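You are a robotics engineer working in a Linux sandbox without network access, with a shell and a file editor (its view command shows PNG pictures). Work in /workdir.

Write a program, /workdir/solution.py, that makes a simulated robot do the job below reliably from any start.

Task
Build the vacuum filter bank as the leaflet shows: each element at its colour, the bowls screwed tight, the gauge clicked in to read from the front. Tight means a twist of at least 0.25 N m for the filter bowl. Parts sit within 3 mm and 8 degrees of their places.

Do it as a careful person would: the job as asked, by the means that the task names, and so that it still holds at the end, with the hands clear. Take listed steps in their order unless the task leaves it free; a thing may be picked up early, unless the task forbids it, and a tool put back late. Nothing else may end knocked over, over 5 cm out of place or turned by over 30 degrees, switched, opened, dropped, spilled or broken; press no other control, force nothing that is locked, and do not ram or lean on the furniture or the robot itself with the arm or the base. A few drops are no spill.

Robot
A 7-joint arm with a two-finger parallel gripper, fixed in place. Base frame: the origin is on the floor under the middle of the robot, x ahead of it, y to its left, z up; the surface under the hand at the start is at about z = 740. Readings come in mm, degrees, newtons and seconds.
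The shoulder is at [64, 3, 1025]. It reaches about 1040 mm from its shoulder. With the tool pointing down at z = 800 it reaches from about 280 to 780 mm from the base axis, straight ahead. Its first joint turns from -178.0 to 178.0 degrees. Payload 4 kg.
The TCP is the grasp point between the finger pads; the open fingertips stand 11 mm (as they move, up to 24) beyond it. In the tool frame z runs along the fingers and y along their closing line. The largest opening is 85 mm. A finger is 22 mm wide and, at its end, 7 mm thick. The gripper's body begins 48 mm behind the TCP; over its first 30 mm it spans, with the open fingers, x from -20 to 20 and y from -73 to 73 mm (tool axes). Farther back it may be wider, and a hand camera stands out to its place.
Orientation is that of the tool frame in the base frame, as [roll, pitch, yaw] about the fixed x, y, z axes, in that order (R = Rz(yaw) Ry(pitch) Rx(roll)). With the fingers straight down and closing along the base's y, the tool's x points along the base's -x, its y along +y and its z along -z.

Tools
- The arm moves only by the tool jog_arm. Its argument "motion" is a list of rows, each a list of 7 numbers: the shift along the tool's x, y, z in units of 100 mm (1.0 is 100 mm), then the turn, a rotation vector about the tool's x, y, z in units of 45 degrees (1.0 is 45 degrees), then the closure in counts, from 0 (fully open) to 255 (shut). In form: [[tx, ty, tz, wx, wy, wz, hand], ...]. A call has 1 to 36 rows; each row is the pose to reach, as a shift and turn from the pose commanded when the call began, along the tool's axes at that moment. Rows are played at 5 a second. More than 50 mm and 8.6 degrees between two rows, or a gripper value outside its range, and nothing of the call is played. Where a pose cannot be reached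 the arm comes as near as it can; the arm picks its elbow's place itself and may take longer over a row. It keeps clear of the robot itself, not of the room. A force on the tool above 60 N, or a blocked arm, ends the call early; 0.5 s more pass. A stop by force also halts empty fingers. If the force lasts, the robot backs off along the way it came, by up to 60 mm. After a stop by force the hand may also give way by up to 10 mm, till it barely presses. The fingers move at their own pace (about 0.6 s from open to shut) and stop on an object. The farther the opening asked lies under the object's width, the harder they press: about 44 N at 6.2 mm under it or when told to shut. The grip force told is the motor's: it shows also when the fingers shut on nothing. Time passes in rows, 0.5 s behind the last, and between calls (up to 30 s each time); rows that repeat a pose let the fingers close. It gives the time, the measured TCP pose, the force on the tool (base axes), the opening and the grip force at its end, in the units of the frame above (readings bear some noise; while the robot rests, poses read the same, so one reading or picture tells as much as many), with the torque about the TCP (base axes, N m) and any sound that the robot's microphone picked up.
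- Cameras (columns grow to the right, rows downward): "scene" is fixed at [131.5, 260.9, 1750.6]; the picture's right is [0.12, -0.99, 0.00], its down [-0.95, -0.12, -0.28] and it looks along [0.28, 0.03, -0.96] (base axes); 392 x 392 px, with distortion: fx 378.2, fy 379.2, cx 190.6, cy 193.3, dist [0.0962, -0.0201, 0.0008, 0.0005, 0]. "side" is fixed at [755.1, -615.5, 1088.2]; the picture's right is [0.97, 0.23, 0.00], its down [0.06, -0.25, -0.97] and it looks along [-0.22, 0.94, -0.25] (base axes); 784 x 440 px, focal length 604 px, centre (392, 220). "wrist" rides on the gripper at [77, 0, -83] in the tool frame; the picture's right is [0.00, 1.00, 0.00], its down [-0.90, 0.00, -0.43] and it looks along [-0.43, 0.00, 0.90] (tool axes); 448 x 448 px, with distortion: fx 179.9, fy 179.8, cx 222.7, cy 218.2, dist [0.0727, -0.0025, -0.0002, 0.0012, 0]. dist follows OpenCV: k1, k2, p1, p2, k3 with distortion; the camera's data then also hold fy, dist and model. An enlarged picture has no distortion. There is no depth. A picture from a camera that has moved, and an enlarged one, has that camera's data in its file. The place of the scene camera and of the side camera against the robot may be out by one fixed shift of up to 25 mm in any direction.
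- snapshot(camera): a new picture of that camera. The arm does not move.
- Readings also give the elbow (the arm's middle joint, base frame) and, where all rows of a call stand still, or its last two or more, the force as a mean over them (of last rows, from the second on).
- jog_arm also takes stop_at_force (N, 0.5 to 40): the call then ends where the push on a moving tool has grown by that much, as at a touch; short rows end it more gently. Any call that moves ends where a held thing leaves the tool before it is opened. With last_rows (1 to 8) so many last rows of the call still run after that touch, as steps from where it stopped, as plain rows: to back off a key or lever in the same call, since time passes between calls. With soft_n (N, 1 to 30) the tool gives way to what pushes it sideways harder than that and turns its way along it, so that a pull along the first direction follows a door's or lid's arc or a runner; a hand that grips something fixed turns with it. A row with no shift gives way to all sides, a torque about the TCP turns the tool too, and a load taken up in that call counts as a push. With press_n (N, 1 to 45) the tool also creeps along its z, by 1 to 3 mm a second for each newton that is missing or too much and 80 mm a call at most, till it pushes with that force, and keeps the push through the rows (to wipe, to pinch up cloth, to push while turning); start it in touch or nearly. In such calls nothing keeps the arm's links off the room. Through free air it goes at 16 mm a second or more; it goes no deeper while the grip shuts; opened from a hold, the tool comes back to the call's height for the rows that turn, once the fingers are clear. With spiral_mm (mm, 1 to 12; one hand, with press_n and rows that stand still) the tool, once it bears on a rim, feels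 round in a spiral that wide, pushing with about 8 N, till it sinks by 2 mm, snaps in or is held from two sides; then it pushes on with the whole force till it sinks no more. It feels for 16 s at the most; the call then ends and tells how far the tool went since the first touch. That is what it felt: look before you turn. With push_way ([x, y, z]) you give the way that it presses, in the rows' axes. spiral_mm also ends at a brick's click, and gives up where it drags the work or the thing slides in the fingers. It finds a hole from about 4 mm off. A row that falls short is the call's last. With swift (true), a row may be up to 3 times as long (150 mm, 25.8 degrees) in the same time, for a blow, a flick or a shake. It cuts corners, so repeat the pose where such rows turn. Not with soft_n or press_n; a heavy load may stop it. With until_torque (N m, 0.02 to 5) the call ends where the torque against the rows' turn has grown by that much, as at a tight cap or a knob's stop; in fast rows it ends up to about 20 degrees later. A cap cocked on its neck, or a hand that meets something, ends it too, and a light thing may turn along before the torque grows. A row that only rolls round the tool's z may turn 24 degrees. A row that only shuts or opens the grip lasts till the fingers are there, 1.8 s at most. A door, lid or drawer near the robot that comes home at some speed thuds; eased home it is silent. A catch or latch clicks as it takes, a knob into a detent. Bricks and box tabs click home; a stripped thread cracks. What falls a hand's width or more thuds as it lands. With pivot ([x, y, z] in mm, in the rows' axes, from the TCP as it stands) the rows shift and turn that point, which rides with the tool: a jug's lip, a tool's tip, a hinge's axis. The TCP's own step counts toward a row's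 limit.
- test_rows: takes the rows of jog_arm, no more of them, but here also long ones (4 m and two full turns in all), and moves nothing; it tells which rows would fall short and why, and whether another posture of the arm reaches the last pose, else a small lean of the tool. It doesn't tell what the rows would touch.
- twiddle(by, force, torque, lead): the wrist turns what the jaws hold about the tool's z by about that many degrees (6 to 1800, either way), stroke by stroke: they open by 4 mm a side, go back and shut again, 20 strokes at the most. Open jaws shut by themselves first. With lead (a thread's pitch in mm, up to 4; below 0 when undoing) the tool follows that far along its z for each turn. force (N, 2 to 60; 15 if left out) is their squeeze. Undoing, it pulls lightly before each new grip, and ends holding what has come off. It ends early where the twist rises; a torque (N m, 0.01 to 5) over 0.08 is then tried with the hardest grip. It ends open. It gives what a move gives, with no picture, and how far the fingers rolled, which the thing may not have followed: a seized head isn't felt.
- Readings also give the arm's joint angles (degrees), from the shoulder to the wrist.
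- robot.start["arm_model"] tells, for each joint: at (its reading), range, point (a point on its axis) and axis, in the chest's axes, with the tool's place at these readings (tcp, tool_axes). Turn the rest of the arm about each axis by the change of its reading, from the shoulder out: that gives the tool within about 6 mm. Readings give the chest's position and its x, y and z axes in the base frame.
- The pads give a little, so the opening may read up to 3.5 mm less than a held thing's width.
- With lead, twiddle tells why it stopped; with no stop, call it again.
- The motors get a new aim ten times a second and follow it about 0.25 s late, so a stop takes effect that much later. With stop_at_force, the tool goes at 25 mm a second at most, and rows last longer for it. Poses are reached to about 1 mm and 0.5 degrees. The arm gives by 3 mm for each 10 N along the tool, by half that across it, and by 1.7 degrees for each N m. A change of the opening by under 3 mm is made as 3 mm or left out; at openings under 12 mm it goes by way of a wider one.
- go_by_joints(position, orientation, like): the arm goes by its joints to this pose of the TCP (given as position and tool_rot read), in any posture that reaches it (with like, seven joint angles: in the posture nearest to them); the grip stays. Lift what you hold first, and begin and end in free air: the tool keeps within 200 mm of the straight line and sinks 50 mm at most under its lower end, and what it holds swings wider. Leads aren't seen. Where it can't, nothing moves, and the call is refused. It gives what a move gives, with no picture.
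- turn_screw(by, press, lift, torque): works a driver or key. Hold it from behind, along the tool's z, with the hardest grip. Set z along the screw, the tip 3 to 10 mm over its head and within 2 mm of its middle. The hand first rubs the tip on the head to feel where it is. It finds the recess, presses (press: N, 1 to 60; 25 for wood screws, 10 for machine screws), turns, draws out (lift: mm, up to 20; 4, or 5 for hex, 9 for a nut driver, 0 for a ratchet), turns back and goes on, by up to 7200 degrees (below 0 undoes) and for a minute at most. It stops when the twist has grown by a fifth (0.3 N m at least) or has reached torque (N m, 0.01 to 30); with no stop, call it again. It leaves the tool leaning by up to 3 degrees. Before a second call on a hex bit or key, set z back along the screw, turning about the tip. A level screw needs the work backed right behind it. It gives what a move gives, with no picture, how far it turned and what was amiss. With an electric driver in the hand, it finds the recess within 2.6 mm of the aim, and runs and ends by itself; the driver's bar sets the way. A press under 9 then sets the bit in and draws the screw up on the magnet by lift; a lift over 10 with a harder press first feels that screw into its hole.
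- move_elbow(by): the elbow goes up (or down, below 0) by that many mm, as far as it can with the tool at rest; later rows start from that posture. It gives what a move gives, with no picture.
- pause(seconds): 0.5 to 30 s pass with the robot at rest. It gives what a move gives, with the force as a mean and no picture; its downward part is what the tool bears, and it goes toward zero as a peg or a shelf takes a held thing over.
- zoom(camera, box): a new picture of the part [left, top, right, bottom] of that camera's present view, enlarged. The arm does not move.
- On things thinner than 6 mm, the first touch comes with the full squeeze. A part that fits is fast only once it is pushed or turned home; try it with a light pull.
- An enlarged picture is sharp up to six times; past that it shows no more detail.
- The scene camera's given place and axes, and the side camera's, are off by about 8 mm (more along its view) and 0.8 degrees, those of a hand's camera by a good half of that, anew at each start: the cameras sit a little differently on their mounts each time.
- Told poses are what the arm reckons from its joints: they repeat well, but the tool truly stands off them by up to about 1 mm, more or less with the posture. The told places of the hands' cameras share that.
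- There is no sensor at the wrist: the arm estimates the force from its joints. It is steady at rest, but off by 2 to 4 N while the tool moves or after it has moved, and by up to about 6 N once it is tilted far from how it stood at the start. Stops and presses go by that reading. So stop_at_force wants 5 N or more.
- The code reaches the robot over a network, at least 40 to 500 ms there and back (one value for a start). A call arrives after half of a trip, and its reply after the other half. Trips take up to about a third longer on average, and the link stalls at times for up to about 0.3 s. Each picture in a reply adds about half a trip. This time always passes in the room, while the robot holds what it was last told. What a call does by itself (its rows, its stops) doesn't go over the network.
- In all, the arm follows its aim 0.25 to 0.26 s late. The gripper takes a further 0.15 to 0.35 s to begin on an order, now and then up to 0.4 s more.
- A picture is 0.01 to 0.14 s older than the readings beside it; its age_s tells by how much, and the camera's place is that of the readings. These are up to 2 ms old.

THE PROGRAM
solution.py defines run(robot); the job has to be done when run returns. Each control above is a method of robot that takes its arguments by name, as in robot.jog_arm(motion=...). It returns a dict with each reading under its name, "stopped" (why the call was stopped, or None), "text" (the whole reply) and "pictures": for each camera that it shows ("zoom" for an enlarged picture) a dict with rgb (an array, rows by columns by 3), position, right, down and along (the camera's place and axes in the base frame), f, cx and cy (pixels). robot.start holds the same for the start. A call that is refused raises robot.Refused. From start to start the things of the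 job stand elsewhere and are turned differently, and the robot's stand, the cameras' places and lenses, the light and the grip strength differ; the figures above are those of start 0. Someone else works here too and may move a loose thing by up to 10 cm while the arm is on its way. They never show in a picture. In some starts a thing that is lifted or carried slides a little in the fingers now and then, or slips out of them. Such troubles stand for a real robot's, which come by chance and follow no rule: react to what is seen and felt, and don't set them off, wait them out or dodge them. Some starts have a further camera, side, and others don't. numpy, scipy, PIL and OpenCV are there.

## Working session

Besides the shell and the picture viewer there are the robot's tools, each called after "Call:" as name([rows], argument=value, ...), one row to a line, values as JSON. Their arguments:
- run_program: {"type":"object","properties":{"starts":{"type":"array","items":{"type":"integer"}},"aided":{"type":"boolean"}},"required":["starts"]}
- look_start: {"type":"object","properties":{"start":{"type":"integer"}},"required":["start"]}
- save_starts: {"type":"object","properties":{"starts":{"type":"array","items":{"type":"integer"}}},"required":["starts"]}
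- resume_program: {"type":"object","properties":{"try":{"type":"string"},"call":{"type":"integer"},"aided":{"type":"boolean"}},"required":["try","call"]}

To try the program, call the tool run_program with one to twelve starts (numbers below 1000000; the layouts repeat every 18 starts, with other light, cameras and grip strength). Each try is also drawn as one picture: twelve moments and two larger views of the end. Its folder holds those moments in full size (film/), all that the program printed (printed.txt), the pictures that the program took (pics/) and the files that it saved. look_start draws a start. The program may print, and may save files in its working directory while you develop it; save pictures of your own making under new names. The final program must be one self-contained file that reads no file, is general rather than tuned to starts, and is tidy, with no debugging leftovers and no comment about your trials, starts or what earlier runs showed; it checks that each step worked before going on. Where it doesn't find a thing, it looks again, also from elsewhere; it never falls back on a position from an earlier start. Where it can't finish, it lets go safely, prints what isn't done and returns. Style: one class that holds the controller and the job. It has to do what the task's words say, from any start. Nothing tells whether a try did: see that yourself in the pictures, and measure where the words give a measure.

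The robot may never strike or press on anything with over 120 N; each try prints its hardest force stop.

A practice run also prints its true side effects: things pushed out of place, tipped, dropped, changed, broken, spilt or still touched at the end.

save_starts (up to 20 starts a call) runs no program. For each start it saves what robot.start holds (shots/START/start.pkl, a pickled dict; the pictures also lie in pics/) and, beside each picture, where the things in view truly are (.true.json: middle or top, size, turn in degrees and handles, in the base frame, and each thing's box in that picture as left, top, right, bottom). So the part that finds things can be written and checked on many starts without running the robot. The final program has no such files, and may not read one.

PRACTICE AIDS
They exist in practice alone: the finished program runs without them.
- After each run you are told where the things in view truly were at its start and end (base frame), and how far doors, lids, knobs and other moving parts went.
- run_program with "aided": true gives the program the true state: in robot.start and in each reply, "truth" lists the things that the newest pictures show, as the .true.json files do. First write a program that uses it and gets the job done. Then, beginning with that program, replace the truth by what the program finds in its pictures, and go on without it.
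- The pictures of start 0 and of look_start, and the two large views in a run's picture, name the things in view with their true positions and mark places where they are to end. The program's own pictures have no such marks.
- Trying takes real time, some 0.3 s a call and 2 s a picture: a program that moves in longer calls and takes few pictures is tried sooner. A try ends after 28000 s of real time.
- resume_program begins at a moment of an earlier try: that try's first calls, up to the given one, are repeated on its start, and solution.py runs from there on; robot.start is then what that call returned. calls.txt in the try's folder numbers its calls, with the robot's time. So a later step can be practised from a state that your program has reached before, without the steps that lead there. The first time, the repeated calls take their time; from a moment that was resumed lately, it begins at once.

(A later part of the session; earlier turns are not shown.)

View /workdir/v/a.png

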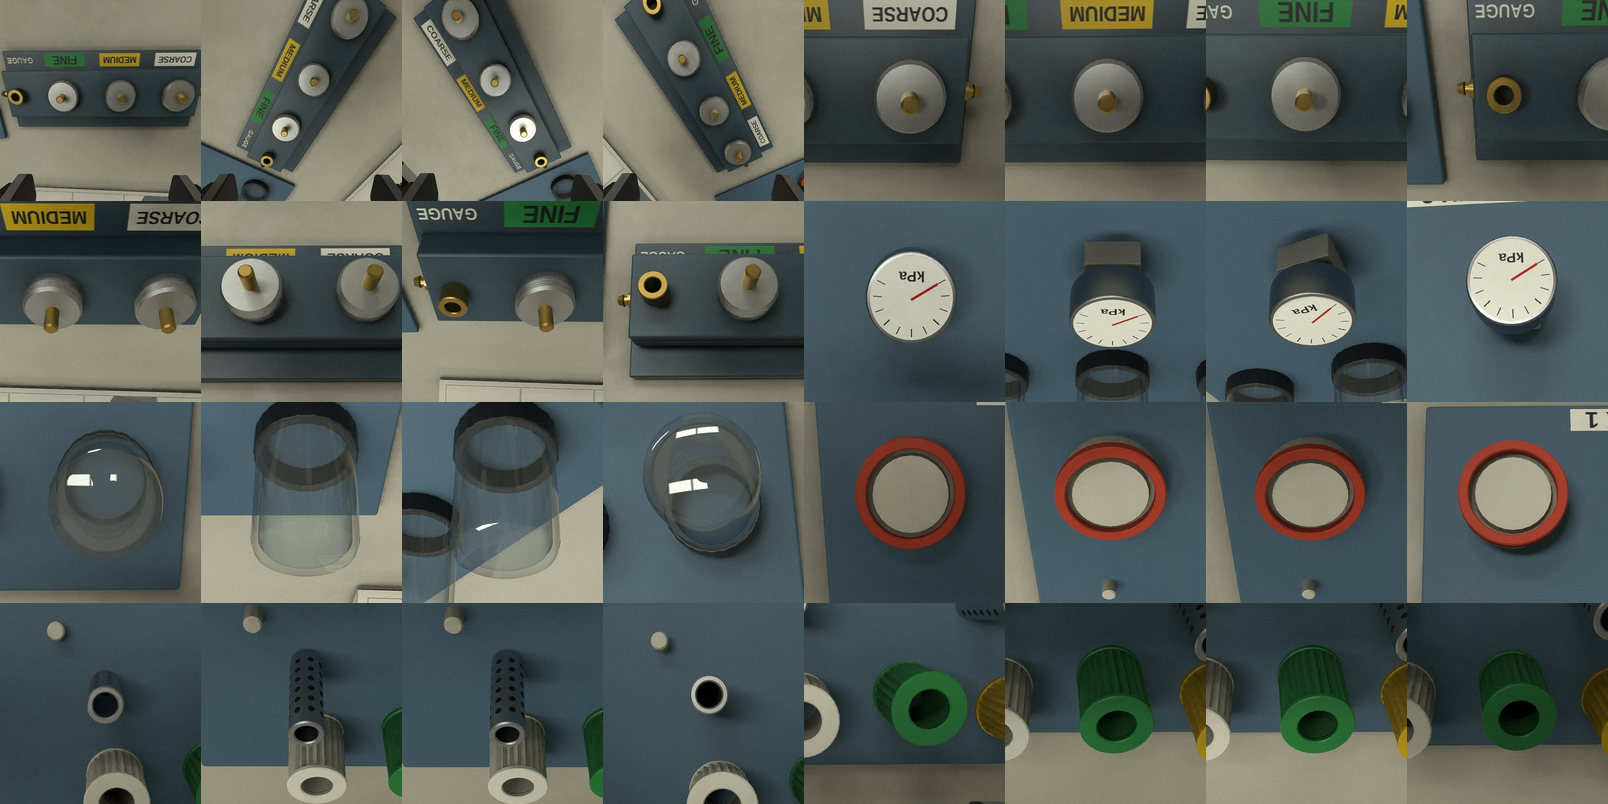

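```bash
cd /workdir; mkdir -p src; cat > src/10_geom.py <<'E'
import itertools
import math
from types import SimpleNamespace as Record

import cv2
import numpy as np
from scipy.ndimage import map_coordinates
from scipy.optimize import least_squares
from scipy.spatial.transform import Rotation

UP = np.array([0.0, 0.0, 1.0])


# ---------------------------------------------------------------- poses (4 x 4, mm)

def unit(v):
    return v / np.maximum(np.linalg.norm(v, axis=-1, keepdims=True), 1e-12)


def pose(rotation=np.eye(3), position=(0.0, 0.0, 0.0)):
    T = np.eye(4)
    T[:3, :3], T[:3, 3] = rotation, position
    return T


def inverse(T):
    return pose(T[:3, :3].T, -T[:3, :3].T @ T[:3, 3])


def apply(T, points):
    return np.asarray(points, float) @ T[:3, :3].T + T[:3, 3]


def shift(x=0.0, y=0.0, z=0.0):
    return pose(position=(x, y, z))


def turn(x=0.0, y=0.0, z=0.0):
    """Rotation by a rotation vector in degrees."""
    return pose(cv2.Rodrigues(np.radians([x, y, z]).astype(float))[0])


def twist_of(T):
    """Shift (mm) and rotation vector (degrees) of a pose."""
    return T[:3, 3].copy(), Rotation.from_matrix(T[:3, :3]).as_rotvec(degrees=True)


def angle_between(a, b):
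    return math.degrees(math.acos(np.clip(unit(a) @ unit(b), -1.0, 1.0)))


def heading(v):
    return math.degrees(math.atan2(v[1], v[0]))


def wrap(degrees):
    return (degrees + 180.0) % 360.0 - 180.0
E
cat > src/20_cam.py <<'E'


# ---------------------------------------------------------------- cameras

def told_camera(picture):
    """Pose of a picture's camera as told: x right, y down, z along the view."""
    u, _, vt = np.linalg.svd(np.array([picture["right"], picture["down"], picture["along"]], float).T)
    return pose(u @ vt, picture["position"])


def make_view(picture, camera):
    """A picture with its lens data, its camera's pose and its colour gradients."""
    rgb = np.asarray(picture["rgb"], np.float32)
    tone = cv2.GaussianBlur(np.sqrt(rgb + 4.0), (0, 0), 0.9)
    gx, gy = (cv2.Scharr(tone, cv2.CV_32F, dx, 1 - dx, scale=1 / 32) for dx in (1, 0))
    return Record(rgb=rgb, gx=gx, gy=gy, camera=camera, size=np.array(rgb.shape[1::-1]),
                  focal=np.array([picture["f"], picture.get("fy", picture["f"])], float),
                  centre=np.array([picture["cx"], picture["cy"]], float) - PIXEL_ORIGIN,
                  dist=np.array(picture.get("dist", np.zeros(5)), float))


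def project(view, points, camera=None):
    """Pixels of base-frame points; points behind the camera land far outside."""
    camera = view.camera if camera is None else camera
    v = (np.asarray(points, float) - camera[:3, 3]) @ camera[:3, :3]
    xy = v[..., :2] / np.maximum(v[..., 2:], 1e-3)
    if view.dist.any():
        k1, k2, p1, p2 = view.dist[:4]
        x, y = xy[..., 0], xy[..., 1]
        r2 = np.minimum(x * x + y * y, 4.0)
        k = 1 + k1 * r2 + k2 * r2 * r2
        xy = np.stack([x * k + 2 * p1 * x * y + p2 * (r2 + 2 * x * x),
                       y * k + p1 * (r2 + 2 * y * y) + 2 * p2 * x * y], -1)
    return view.centre + view.focal * xy


def inside(view, pixels, margin=2.0):
    return np.all((pixels >= margin) & (pixels <= view.size - 1 - margin), axis=-1)


def sample(image, pixels):
    """Bilinear samples of an image at an array of pixels."""
    flat = np.clip(pixels, -1e4, 1e4).reshape(1, -1, 2).astype(np.float32)
    parts = [cv2.remap(image, flat[:, k:k + 30000], None, cv2.INTER_LINEAR, borderMode=cv2.BORDER_REPLICATE)[0]
             for k in range(0, flat.shape[1], 30000)]
    values = np.concatenate(parts) if parts else np.zeros((0,) + image.shape[2:], image.dtype)
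    return values.reshape(pixels.shape[:-1] + image.shape[2:])
E
cat > src/30_edges.py <<'E'


# ---------------------------------------------------------------- shapes and their edges

def make_shape(cylinders=(), circles=(), boxes=(), lines=(), glass=()):
    """A rigid shape, by what shows in pictures.

    cylinders and glass (which hides nothing): (x, y, radius, bottom, top), upright.
    circles: (x, y, radius, z).  boxes: (low corner, high corner).  lines: (from, to).
    """
    points, tangents = [np.zeros((0, 3))], [np.zeros((0, 3))]
    for x, y, r, z in circles:
        a = np.linspace(0, 2 * np.pi, 24 if r < 7.3 else 36 if r < 14 else 56, endpoint=False) + 0.03
        points.append(np.stack([x + r * np.cos(a), y + r * np.sin(a), np.full_like(a, z)], 1))
        tangents.append(np.stack([-np.sin(a), np.cos(a), np.zeros_like(a)], 1))
    for start, end in lines:
        start, end = np.array(start, float), np.array(end, float)
        length = np.linalg.norm(end - start)
        f = np.linspace(0.08, 0.92, 6 if length < 30 else 14 if length < 130 else 30)[:, None]
        points.append(start + f * (end - start))
        tangents.append(np.tile(unit(end - start), (len(f), 1)))
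    return Record(points=np.concatenate(points), tangents=np.concatenate(tangents),
                  cylinders=np.array(cylinders, float).reshape(-1, 5),
                  glass=np.array(glass, float).reshape(-1, 5), boxes=np.array(boxes, float).reshape(-1, 2, 3))


def hidden_by(shape, points, eye, grow=-0.3):
    """Which points have the shape between them and the eye (all in the shape's frame)."""
    ray = eye - points
    ray = np.where(np.abs(ray) < 1e-9, 1e-9, ray)
    hidden = np.zeros(len(points), bool)
    for x, y, r, bottom, top in shape.cylinders:
        a, b = (bottom - grow - points[:, 2]) / ray[:, 2], (top + grow - points[:, 2]) / ray[:, 2]
        enter, leave = np.maximum(np.minimum(a, b), 0.0), np.minimum(np.maximum(a, b), 1.0)
        flat = points[:, :2] - (x, y)
        nearest = -(flat * ray[:, :2]).sum(1) / (ray[:, :2] ** 2).sum(1)
        at = np.minimum(np.maximum(nearest, enter), leave)
        hidden |= (enter < leave) & (((flat + at[:, None] * ray[:, :2]) ** 2).sum(1) < (r + grow) ** 2)
    for low, high in shape.boxes:
        a, b = (low - grow - points) / ray, (high + grow - points) / ray
        hidden |= np.maximum(np.minimum(a, b).max(1), 0.0) < np.minimum(np.maximum(a, b).min(1), 1.0)
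    return hidden


def outline(shape, eye):
    """The shape's edge points and tangents, with its silhouettes, and which of them the eye sees."""
    points, tangents = [shape.points], [shape.tangents]
    for x, y, r, bottom, top in np.concatenate([shape.cylinders, shape.glass]):
        if top - bottom < 8.5:
            continue
        to_eye = eye[:2] - (x, y)
        distance = np.linalg.norm(to_eye)
        z = np.linspace(bottom + 1.5, top - 1.5, 5 if top - bottom < 25 else 14)
        for side in (-1, 1):
            a = math.atan2(to_eye[1], to_eye[0]) + side * math.acos(min(1.0, r / max(distance, 1e-6)))
            reach = r if distance > r + 0.1 * abs(eye[2]) else 0.0
            points.append(np.stack([np.full_like(z, x + reach * math.cos(a)),
                                    np.full_like(z, y + reach * math.sin(a)), z], 1))
            tangents.append(np.tile(UP if reach else 0 * UP, (len(z), 1)))
    points, tangents = np.concatenate(points), np.concatenate(tangents)
    return points, tangents, tangents.any(1) & ~hidden_by(shape, points, eye)


def edge_normals(view, points, tangents):
    """Pixels of base-frame edge points and the edges' normals in the picture."""
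    pixels = project(view, points)
    along = unit(project(view, points + 0.2 * tangents) - pixels)
    return pixels, np.stack([-along[:, 1], along[:, 0]], 1)


def nearest_edges(view, pixels, normals, reach):
    """Search along each normal, up to reach pixels, for an edge that runs the same way.

    Gives the offsets of the edges found and a weight for each, from 0 to 1.
    """
    steps = np.arange(-math.ceil(reach) - 1, math.ceil(reach) + 1.1, 0.5)
    along = np.stack([normals[:, 1], -normals[:, 0]], 1)
    grid = (pixels[:, None, None] + steps[None, :, None, None] * normals[:, None, None]
            + np.array([-1.5, 0.0, 1.5])[None, None, :, None] * along[:, None, None])
    gx, gy = sample(view.gx, grid).mean(2), sample(view.gy, grid).mean(2)
    across = np.linalg.norm(gx * normals[:, None, :1] + gy * normals[:, None, 1:], axis=2)
    askew = np.linalg.norm(gx * along[:, None, :1] + gy * along[:, None, 1:], axis=2)
    left, mid, right = across[:, :-2], across[:, 1:-1], across[:, 2:]
    quality = mid ** 2 / (mid ** 2 + 8 * askew[:, 1:-1] ** 2 + FAINT_EDGE ** 2)
    merit = np.where((mid >= left) & (mid > right), quality * mid ** 0.3, 0.0)
    merit *= np.exp(-0.5 * (steps[1:-1] / (0.7 * reach)) ** 2)
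    at = np.arange(len(pixels)), merit.argmax(1)
    bend = np.minimum(left[at] - 2 * mid[at] + right[at], -1e-6)
    offsets = steps[1:-1][at[1]] + 0.25 * np.clip((left[at] - right[at]) / bend, -1, 1)
    return offsets, np.where(merit[at] > 0, quality[at], 0.0)
E
cat > dev.py <<'E'
import pickle,glob,sys
PIXEL_ORIGIN=0.5; FAINT_EDGE=0.12
for f in ['10_geom','20_cam','30_edges']: exec(open(f'/workdir/src/{f}.py').read())
def overlay(view,items,scale=2):
    im=cv2.resize(np.clip(view.rgb*(150/np.percentile(view.rgb,85)),0,255).astype(np.uint8),None,fx=scale,fy=scale,interpolation=cv2.INTER_CUBIC)
    for shape,T in items:
        P,Tn,vis=outline(shape,apply(inverse(T),view.camera[:3,3]))
        for u in project(view,apply(T,P[vis])):
            if np.abs(u).max()<5000: cv2.circle(im,tuple(int(round(x)) for x in (u+0.5)*scale-0.5),1,(255,0,255),-1)
    return im
def save(path,ims,cols):
    h=max(i.shape[0] for i in ims); w=max(i.shape[1] for i in ims); rows=(len(ims)+cols-1)//cols
    W=np.zeros((h*rows,w*cols,3),np.uint8)
    for k,i in enumerate(ims): W[h*(k//cols):h*(k//cols)+i.shape[0],w*(k%cols):w*(k%cols)+i.shape[1]]=i
    cv2.imwrite(path,W[...,::-1])
def dimfit(views,build,par,free,reaches,verbose=True):
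    """par: dict; build(par)->list of (shape,T,view indices); camera correction in par c0..c5"""
    told=[v.told for v in views]
    def cam(p,i): return told[i]@shift(p['c0'],p['c1'],p['c2'])@turn(p['c3'],p['c4'],p['c5'])
    for reach in reaches:
        obs=[]
        for i,v in enumerate(views): v.camera=cam(par,i)
        for k,(shape,T,idx) in enumerate(build(par)):
            for i in idx:
                v=views[i]; eye=apply(inverse(T),v.camera[:3,3]); P,Tn,vis=outline(shape,eye)
                px,n=edge_normals(v,apply(T,P),Tn@T[:3,:3].T); vis&=inside(v,px,8)
                if vis.sum()<3: continue
                ppm=v.focal[0]/np.linalg.norm(eye)
                off,w=nearest_edges(v,px[vis],n[vis],max(2,reach*ppm))
                obs.append((k,i,vis,px[vis]+off[:,None]*n[vis],n[vis],w/ppm))
        def res(x):
            p=dict(par); p.update(zip(free,x)); B=build(p); out=[]
            for k,i,vis,tg,n,w in obs:
                shape,T,_=B[k]; c=cam(p,i); P,_,_=outline(shape,apply(inverse(T),c[:3,3]))
                out.append(((project(views[i],apply(T,P[vis]),c)-tg)*n).sum(1)*w)
            return np.concatenate(out+[0.003*(x-x0)])
        x0=np.array([par[f] for f in free],float)
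        r=least_squares(res,x0,loss='cauchy',f_scale=max(0.12,reach/4),max_nfev=8,diff_step=None); par.update(zip(free,r.x))
        if verbose: print(reach,'med',np.median(np.abs(r.fun)).round(3))
    for i,v in enumerate(views): v.camera=cam(par,i)
    return par
E
cat > m1.py <<'E'
exec(open('dev.py').read())
S=pickle.load(open('runs/006_start11/shots.pkl','rb'))
views=[]
for s in S:
    v=make_view(s['pic'],told_camera(s['pic'])); v.told=v.camera.copy(); views.append(v)
def rect(x,y0,y1,w,z): 
    c=[(x-w/2,y0,z),(x+w/2,y0,z),(x+w/2,y1,z),(x-w/2,y1,z)]; return [(c[i],c[(i+1)%4]) for i in range(4)]
def build(p):
    xs=[p['b0'],-26,p['b2']]; cyl=[];cir=[];lines=[]
    for x in xs:
        cyl+=[(x,0,p['br'],p['bar'],p['bz']),(x,0,p['sr'],p['bz'],p['sz']-1)]
        cir+=[(x,0,p['br'],p['bz']),(x,0,p['sr2'],p['sz']),(x,0,p['sr'],p['sz']-1)]
        lines+=rect(x+p['lx'],p['ly0'],p['ly1'],p['lw'],p['lz'])
    cyl+=[(p['gx'],p['gy'],p['gr'],p['bar'],p['gz'])]; cir+=[(p['gx'],p['gy'],p['gr'],p['gz']),(p['gx'],p['gy'],p['gi'],p['gz'])]
    lines+=rect(p['px'],p['py0'],p['py1'],p['pw'],p['lz'])
    sh=make_shape(cyl,cir,[((-134,-32,6),(134,32,p['bar']))],lines)
    return [(sh,shift(p['x'],p['y'],740+p['z'])@turn(z=p['yaw']),range(12))]
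par=dict(x=485,y=-3,z=0,yaw=-89,b0=-102,b2=50,br=20,bar=28,bz=42,sr=5,sr2=4,sz=61,gx=111,gy=0,gr=10,gi=5.5,gz=41,lx=0,ly0=-57,ly1=-38,lw=56,lz=6,px=0,py0=-62,py1=50,pw=280,**{f'c{i}':0 for i in range(6)})
cs=[f'c{i}' for i in range(6)]
par=dimfit(views,build,par,['x','y','yaw']+cs,[8,6,4,3])
par=dimfit(views,build,par,[k for k in par if k not in('z','bar','sz')],[4,3,2,1.5,1,0.7,0.7])
print({k:round(float(v),2) for k,v in par.items()})
pickle.dump(par,open('par_man.pkl','wb'))
sh,T,_=build(par)[0]
save('v/a.png',[overlay(views[i],[(sh,T)],2) for i in (0,7,8,11)],2)
E
time python3 m1.py
```

```text
8 med 1.2
6 med 0.981
4 med 0.58
3 med 0.466
4 med 0.561
3 med 0.442
2 med 0.304
1.5 med 0.258
1 med 0.21
0.7 med 0.164
0.7 med 0.177
{'x': 479.32, 'y': -4.8, 'z': 0.0, 'yaw': -89.78, 'b0': -103.07, 'b2': 51.12, 'br': 19.93, 'bar': 28.0, 'bz': 40.13, 'sr': 4.63, 'sr2': 4.43, 'sz': 61.0, 'gx': 110.82, 'gy': 3.0, 'gr': 10.84, 'gi': 4.52, 'gz': 42.84, 'lx': 0.22, 'ly0': -53.21, 'ly1': -33.23, 'lw': 55.96, 'lz': 7.85, 'px': -2.87, 'py0': -56.75, 'py1': 55.07, 'pw': 279.31, 'c0': -0.3, 'c1': -2.18, 'c2': 8.07, 'c3': -0.74, 'c4': -0.44, 'c5': -0.14}
real	0m30.996s
user	0m37.570s
sys	0m0.493s
```

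View /workdir/v/a.png

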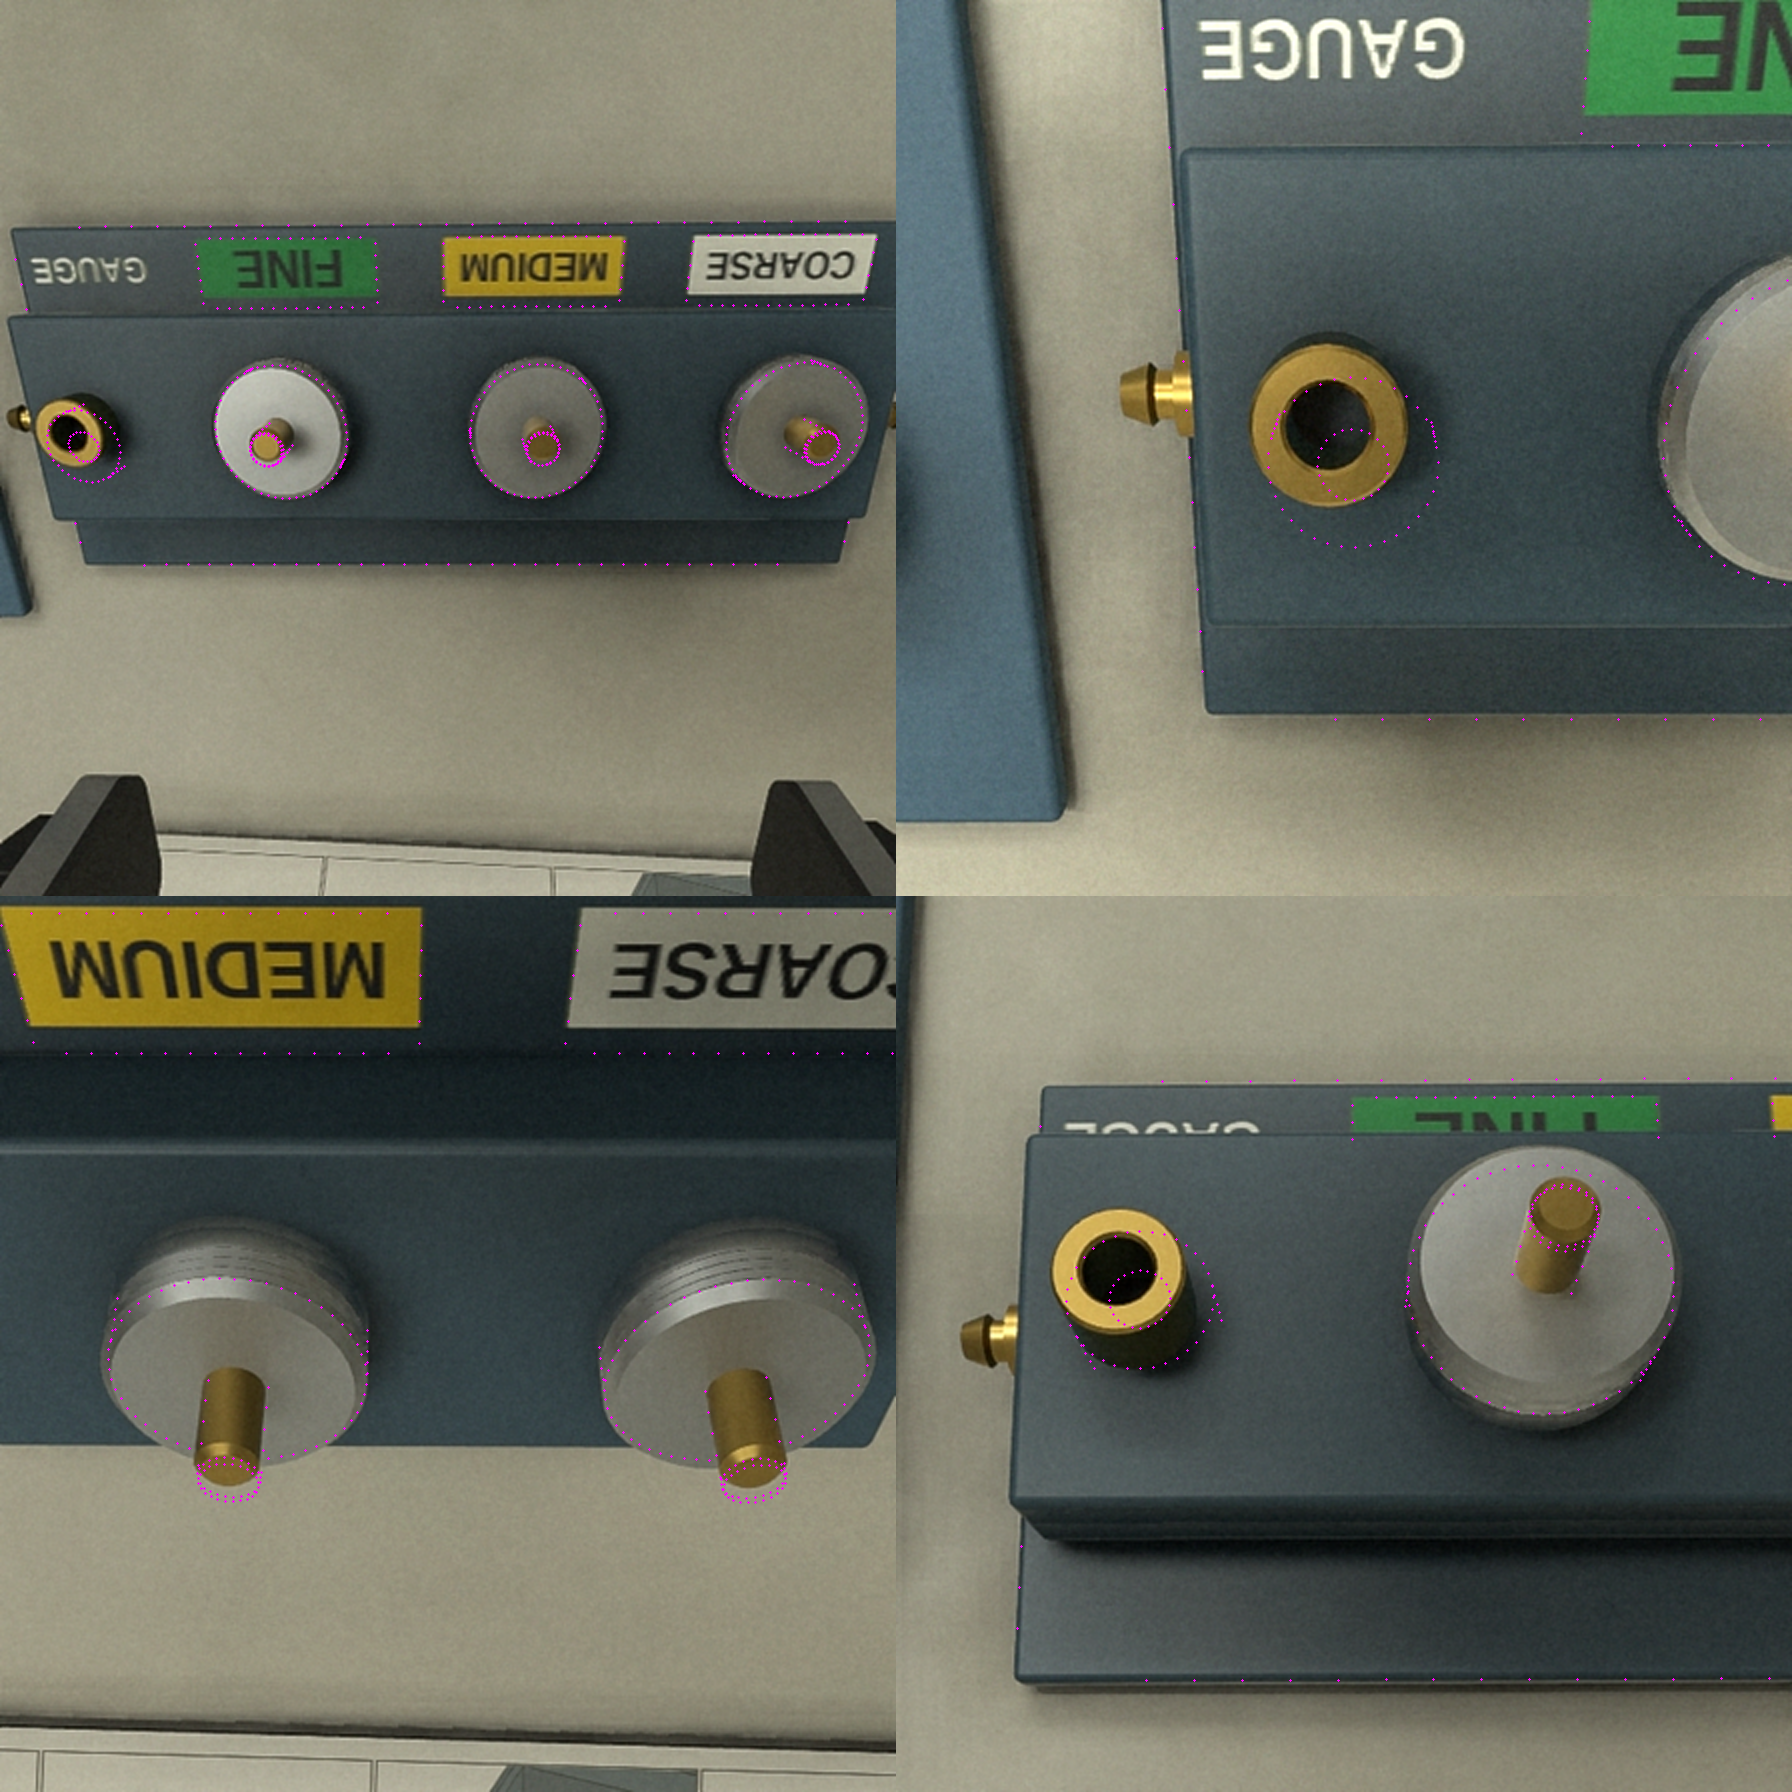

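```bash
cd /workdir; python3 - <<'E'
s=open('m1.py').read()
s=s.replace("cyl+=[(x,0,p['br'],p['bar'],p['bz']),(x,0,p['sr'],p['bz'],p['sz']-1)]","cyl+=[(x,0,p['br'],p['bar'],p['bz']),(x,0,p['br2'],p['bz'],p['bz2']),(x,0,p['sr'],p['bz2'],p['sz1'])]")
s=s.replace("cir+=[(x,0,p['br'],p['bz']),(x,0,p['sr2'],p['sz']),(x,0,p['sr'],p['sz']-1)]","cir+=[(x,0,p['br'],p['bz']),(x,0,p['br2'],p['bz2']),(x,0,p['sr2'],p['sz']),(x,0,p['sr'],p['sz1'])]")
s=s.replace("xs=[p['b0'],-26,p['b2']]","xs=[p['b0'],-25,p['b2']]")
s=s.replace("    sh=make_shape(cyl,cir,[((-134,-32,6),(134,32,p['bar']))],lines)","    lines+=rect(p['qx'],p['qy0'],p['qy1'],p['qw'],p['bar'])\n    sh=make_shape(cyl,cir,[((-133,-29,6),(133,29,p['bar']))],lines)")
a=s.index('par=dict(x=485'); b=s.index('print({k')
s=s[:a]+"""par=dict(x=479.3,y=-3.8,z=0,yaw=-89.5,b0=-102,b2=52,br=20,bar=28,bz=40.5,br2=18.5,bz2=43,sr=5,sr2=3.8,sz=61,sz1=59.8,gx=115,gy=0,gr=10,gi=5.5,gz=42,lx=0,ly0=-54,ly1=-37,lw=56,lz=8,px=0,py0=-56,py1=56,pw=279,qx=0,qy0=-30,qy1=30,qw=268,c0=-0.3,c1=-2.2,c2=7,c3=-0.7,c4=-0.44,c5=-0.14)
cs=[f'c{i}' for i in range(6)]
par=dimfit(views,build,par,['x','y','yaw']+cs,[3,2])
par=dimfit(views,build,par,[k for k in par if k not in('z','sz')],[3,2,1.5,1,0.7,0.6,0.6])
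"""+s[b:]
s=s.replace("for i in (0,7,8,11)],2)","for i in (1,7,8,11)],2)").replace("[(sh,T)],2)","[(sh,T)],1.3)")
open('m1.py','w').write(s)
E
python3 m1.py
```

```text
3 med 0.575
2 med 0.535
3 med 0.303
2 med 0.226
1.5 med 0.208
1 med 0.181
0.7 med 0.163
0.6 med 0.16
0.6 med 0.16
{'x': 478.71, 'y': -4.08, 'z': 0.0, 'yaw': -89.5, 'b0': -102.16, 'b2': 51.91, 'br': 20.45, 'bar': 30.97, 'bz': 42.0, 'br2': 18.57, 'bz2': 45.02, 'sr': 4.77, 'sr2': 3.56, 'sz': 61.0, 'sz1': 59.58, 'gx': 114.84, 'gy': -0.01, 'gr': 9.57, 'gi': 5.37, 'gz': 43.59, 'lx': 0.08, 'ly0': -52.44, 'ly1': -35.75, 'lw': 55.95, 'lz': 8.29, 'px': -2.03, 'py0': -56.0, 'py1': 55.23, 'pw': 279.13, 'qx': -0.88, 'qy0': -31.09, 'qy1': 31.18, 'qw': 266.51, 'c0': -0.8, 'c1': 1.1, 'c2': 9.0, 'c3': -0.06, 'c4': -0.27, 'c5': -0.37}
```

View /workdir/v/a.png

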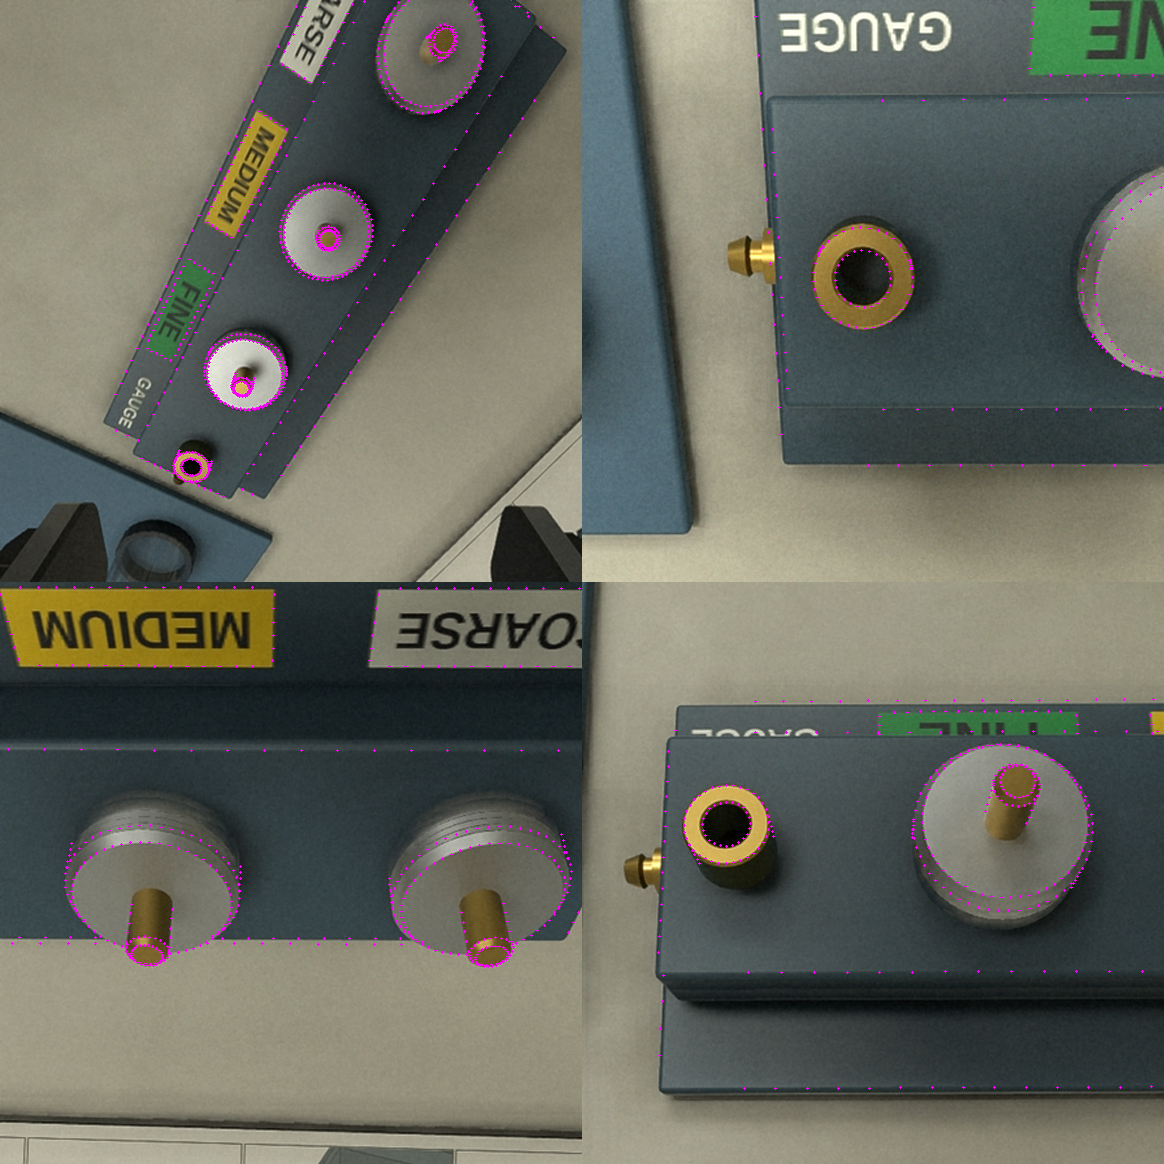

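```bash
cd /workdir; cat > m2.py <<'E'
src=open('m1.py').read(); exec(src[:src.index('par=dict(x=479')])
par=pickle.load(open('par_man.pkl','rb'))
cs=[f'c{i}' for i in range(6)]
Tc=lambda p: shift(p['c0'],p['c1'],p['c2'])@turn(p['c3'],p['c4'],p['c5'])
C=Tc(par); base=[v.told.copy() for v in views]
for v in views: v.told=v.told@C
for c in cs: par[c]=0
for it in range(3):
    for i in range(12):
        p=dimfit(views,lambda q:[(build(q)[0][0],build(q)[0][1],[i])],dict(par),cs[:3] if it==0 else cs,[0.8,0.6],False)
        views[i].told=views[i].told@Tc(p)
        if it==2: print(i,np.round(views[i].told[:3,3]-(base[i]@C)[:3,3],2),np.round(twist_of(inverse(base[i]@C)@views[i].told)[1],2))
    par=dimfit(views,build,par,[k for k in par if k not in ['x','y','yaw','z','sz']+cs],[0.6,0.5])
print({k:round(float(v),2) for k,v in par.items()})
def show(p): print({k:round(float(v),2) for k,v in p.items() if k not in cs})
Z={c:0 for c in cs}; ims=[]
def part(idx,p,mk,fixed,reaches=(3,2,1.5,1,0.7,0.5)):
    p=dict(p,**Z); b=lambda q:[(mk(q),shift(q['x'],q['y'],q['z']),idx)]
    p=dimfit(views,b,p,['x','y','z'],[3,2,1.5],False)
    for it in range(2):
      for i in idx:
        q=dimfit(views,lambda q:[(b(q)[0][0],b(q)[0][1],[i])],dict(p),cs[:2],[1,0.7],False); views[i].told=views[i].told@Tc(q)
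      p=dimfit(views,b,p,[k for k in p if k not in cs+fixed],[1.5,1,0.7] if it==0 else [0.7,0.5],False)
    show(p); sh,T,_=b(p)[0]
    for i in idx[1:4:2]: ims.append(overlay(views[i],[(sh,T)],1))
part([12,13,14,15],dict(x=390,y=-301,z=751,r=20,rd=18,h=35,hb=17,ht=34),lambda p:make_shape([(0,0,p['r'],p['hb'],p['ht'])],[(0,0,p['rd'],p['h']),(0,0,p['r'],p['ht']),(0,0,p['r'],p['hb'])]),['h'])
part([16,17,18,19],dict(x=494,y=-214,z=748,r=26,ri=21,h=14,g=23.5,gt=62,hb=0),lambda p:make_shape([],[(0,0,p['r'],0),(0,0,p['r'],p['h']),(0,0,p['ri'],0),(0,0,p['ri'],p['h'])],glass=[(0,0,p['g'],p['h'],p['gt'])]),['hb','gt'])
part([20,21,22,23],dict(x=382,y=235,z=758,r=26,ri=21,h=5,c=17.5,ch=3),lambda p:make_shape([(0,0,p['r'],0,p['ch'])],[(0,0,p['r'],p['h']),(0,0,p['r'],0),(0,0,p['ri'],p['h']),(0,0,p['c'],p['ch'])]),[])
part([24,25,26,27],dict(x=483,y=259,z=748,r=8,ri=5.5,h=50),lambda p:make_shape([(0,0,p['r'],0,p['h'])],[(0,0,p['r'],p['h']),(0,0,p['r'],0),(0,0,p['ri'],p['h'])]),[])
part([28,29,30,31],dict(x=528,y=320,z=748,r=16.5,ri=9,h=42,rp=16),lambda p:make_shape([(0,0,p['rp'],0,p['h'])],[(0,0,p['r'],p['h']),(0,0,p['r'],0),(0,0,p['ri'],p['h'])]),[])
save('v/a.png',[cv2.resize(i[64:384,64:384],(320,320)) if k not in(2,3) else cv2.resize(i,(320,320),interpolation=cv2.INTER_AREA) for k,i in enumerate(ims)],5)
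E
python3 m2.py
```

```text
0.6 med 0.102
0.5 med 0.1
0.6 med 0.091
0.5 med 0.09
0 [ 0.1  -0.71 -0.08] [0.03 0.12 0.04]
1 [ 0.18 -0.02  0.07] [ 0.02  0.01 -0.01]
2 [ 0.25  0.35 -0.17] [-0.11 -0.03 -0.01]
3 [ 0.69 -0.13 -0.06] [0.03 0.15 0.06]
4 [-0.22 -0.03  0.07] [-0.08 -0.   -0.01]
5 [-0.15 -0.02  0.01] [-0.1   0.05  0.04]
6 [-0.36 -0.08  0.1 ] [-0.08  0.08  0.04]
7 [ 0.02 -1.31  0.09] [-0.08  0.4   0.08]
8 [-0.01 -0.3   0.76] [0.2  0.13 0.01]
9 [-0.16 -0.18  0.16] [-0.05 -0.01  0.05]
10 [ 0.29 -1.98  0.17] [0.05 0.56 0.03]
11 [ 0.01 -0.16  0.59] [-0.03  0.02  0.  ]
0.6 med 0.09
0.5 med 0.091
{'x': 478.71, 'y': -4.08, 'z': 0.0, 'yaw': -89.5, 'b0': -102.09, 'b2': 51.93, 'br': 20.37, 'bar': 30.79, 'bz': 42.65, 'br2': 18.55, 'bz2': 45.04, 'sr': 4.76, 'sr2': 3.55, 'sz': 61.0, 'sz1': 59.68, 'gx': 114.89, 'gy': -0.06, 'gr': 9.63, 'gi': 5.37, 'gz': 43.61, 'lx': 0.02, 'ly0': -52.52, 'ly1': -35.73, 'lw': 55.93, 'lz': 8.22, 'px': -2.06, 'py0': -56.01, 'py1': 55.28, 'pw': 279.02, 'qx': -0.92, 'qy0': -31.1, 'qy1': 31.35, 'qw': 266.77, 'c0': 0.0, 'c1': 0.0, 'c2': 0.0, 'c3': 0.0, 'c4': 0.0, 'c5': 0.0}
{'x': 389.54, 'y': -300.36, 'z': 750.79, 'r': 19.93, 'rd': 18.04, 'h': 35.0, 'hb': 17.87, 'ht': 33.78}
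{'x': 493.02, 'y': -214.07, 'z': 748.25, 'r': 25.76, 'ri': 20.95, 'h': 12.11, 'g': 24.46, 'gt': 62.0, 'hb': 0.0}Traceback (most recent call last):
  File "/workdir/m2.py", line 28, in <module>
    part([20,21,22,23],dict(x=382,y=235,z=758,r=26,ri=21,h=5,c=17.5,ch=3),lambda p:make_shape([(0,0,p['r'],0,p['ch'])],[(0,0,p['r'],p['h']),(0,0,p['r'],0),(0,0,p['ri'],p['h']),(0,0,p['c'],p['ch'])]),[])
    ~~~~^^^^^^^^^^^^^^^^^^^^^^^^^^^^^^^^^^^^^^^^^^^^^^^^^^^^^^^^^^^^^^^^^^^^^^^^^^^^^^^^^^^^^^^^^^^^^^^^^^^^^^^^^^^^^^^^^^^^^^^^^^^^^^^^^^^^^^^^^^^^^^^^^^^^^^^^^^^^^^^^^^^^^^^^^^^^^^^^^^^^^^^^^^^^^^^^^^
  File "/workdir/m2.py", line 23, in part
    p=dimfit(views,b,p,[k for k in p if k not in cs+fixed],[1.5,1,0.7] if it==0 else [0.7,0.5],False)
  File "<string>", line 38, in dimfit
    return func(*args, **kwargs)
    result = trf(vector_fun.fun, vector_fun.jac, x0, f0, J0, lb, ub, ftol, xtol,
                 gtol, max_nfev, x_scale, loss_function, tr_solver,
                 tr_options.copy(), verbose, callback=callback_wrapped)
    return trf_no_bounds(
        fun, jac, x0, f0, J0, ftol, xtol, gtol, max_nfev, x_scale,
        loss_function, tr_solver, tr_options, verbose, callback=callback)
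    f_new = fun(x_new)
    self._update_fun()
    ~~~~~~~~~~~~~~~~^^
    self.f = self.fun_wrapped(xp_copy(self.x))
             ~~~~~~~~~~~~~~~~^^^^^^^^^^^^^^^^^
    return np.atleast_1d(self.fun(x))
                         ~~~~~~~~^^^
    return self.f(x, *self.args, **self.kwargs)
           ~~~~~~^^^^^^^^^^^^^^^^^^^^^^^^^^^^^^
  File "<string>", line 35, in res
IndexError: boolean index did not match indexed array along axis 0; size of axis is 252 but size of corresponding boolean axis is 224
```

View /workdir/v/a.png

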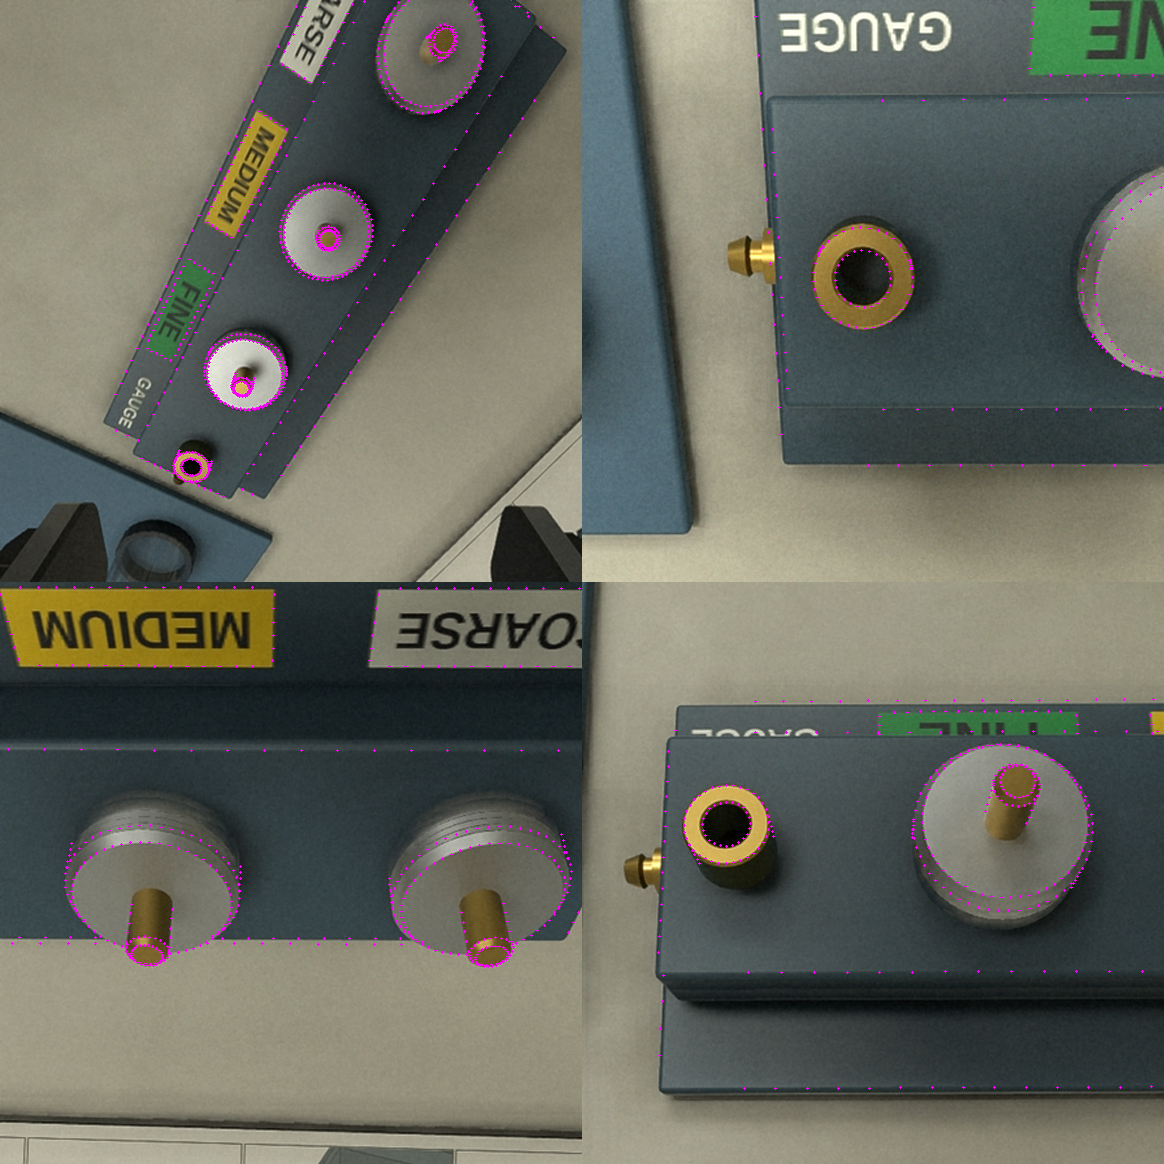

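```bash
cd /workdir; sed -i "s/make_shape(\[(0,0,p\['r'\],0,p\['ch'\])\],/make_shape([(0,0,25.9,0,2)],/; s/h=5,c=17.5,ch=3),/h=5,c=17.5,ch=3.5),/" m2.py; sed -i "s/^for it in range(3):/for it in range(1):/" m2.py; python3 m2.py | tail -5
```

```text
{'x': 389.54, 'y': -300.36, 'z': 750.79, 'r': 19.93, 'rd': 18.04, 'h': 35.0, 'hb': 17.87, 'ht': 33.78}
{'x': 493.02, 'y': -214.07, 'z': 748.25, 'r': 25.76, 'ri': 20.95, 'h': 12.11, 'g': 24.46, 'gt': 62.0, 'hb': 0.0}
{'x': 381.62, 'y': 234.71, 'z': 759.01, 'r': 25.97, 'ri': 20.81, 'h': 3.51, 'c': 17.95, 'ch': 2.18}
{'x': 482.79, 'y': 258.76, 'z': 748.42, 'r': 7.99, 'ri': 5.21, 'h': 48.87}
{'x': 527.75, 'y': 319.79, 'z': 748.28, 'r': 16.45, 'ri': 8.71, 'h': 40.79, 'rp': 15.99}
```

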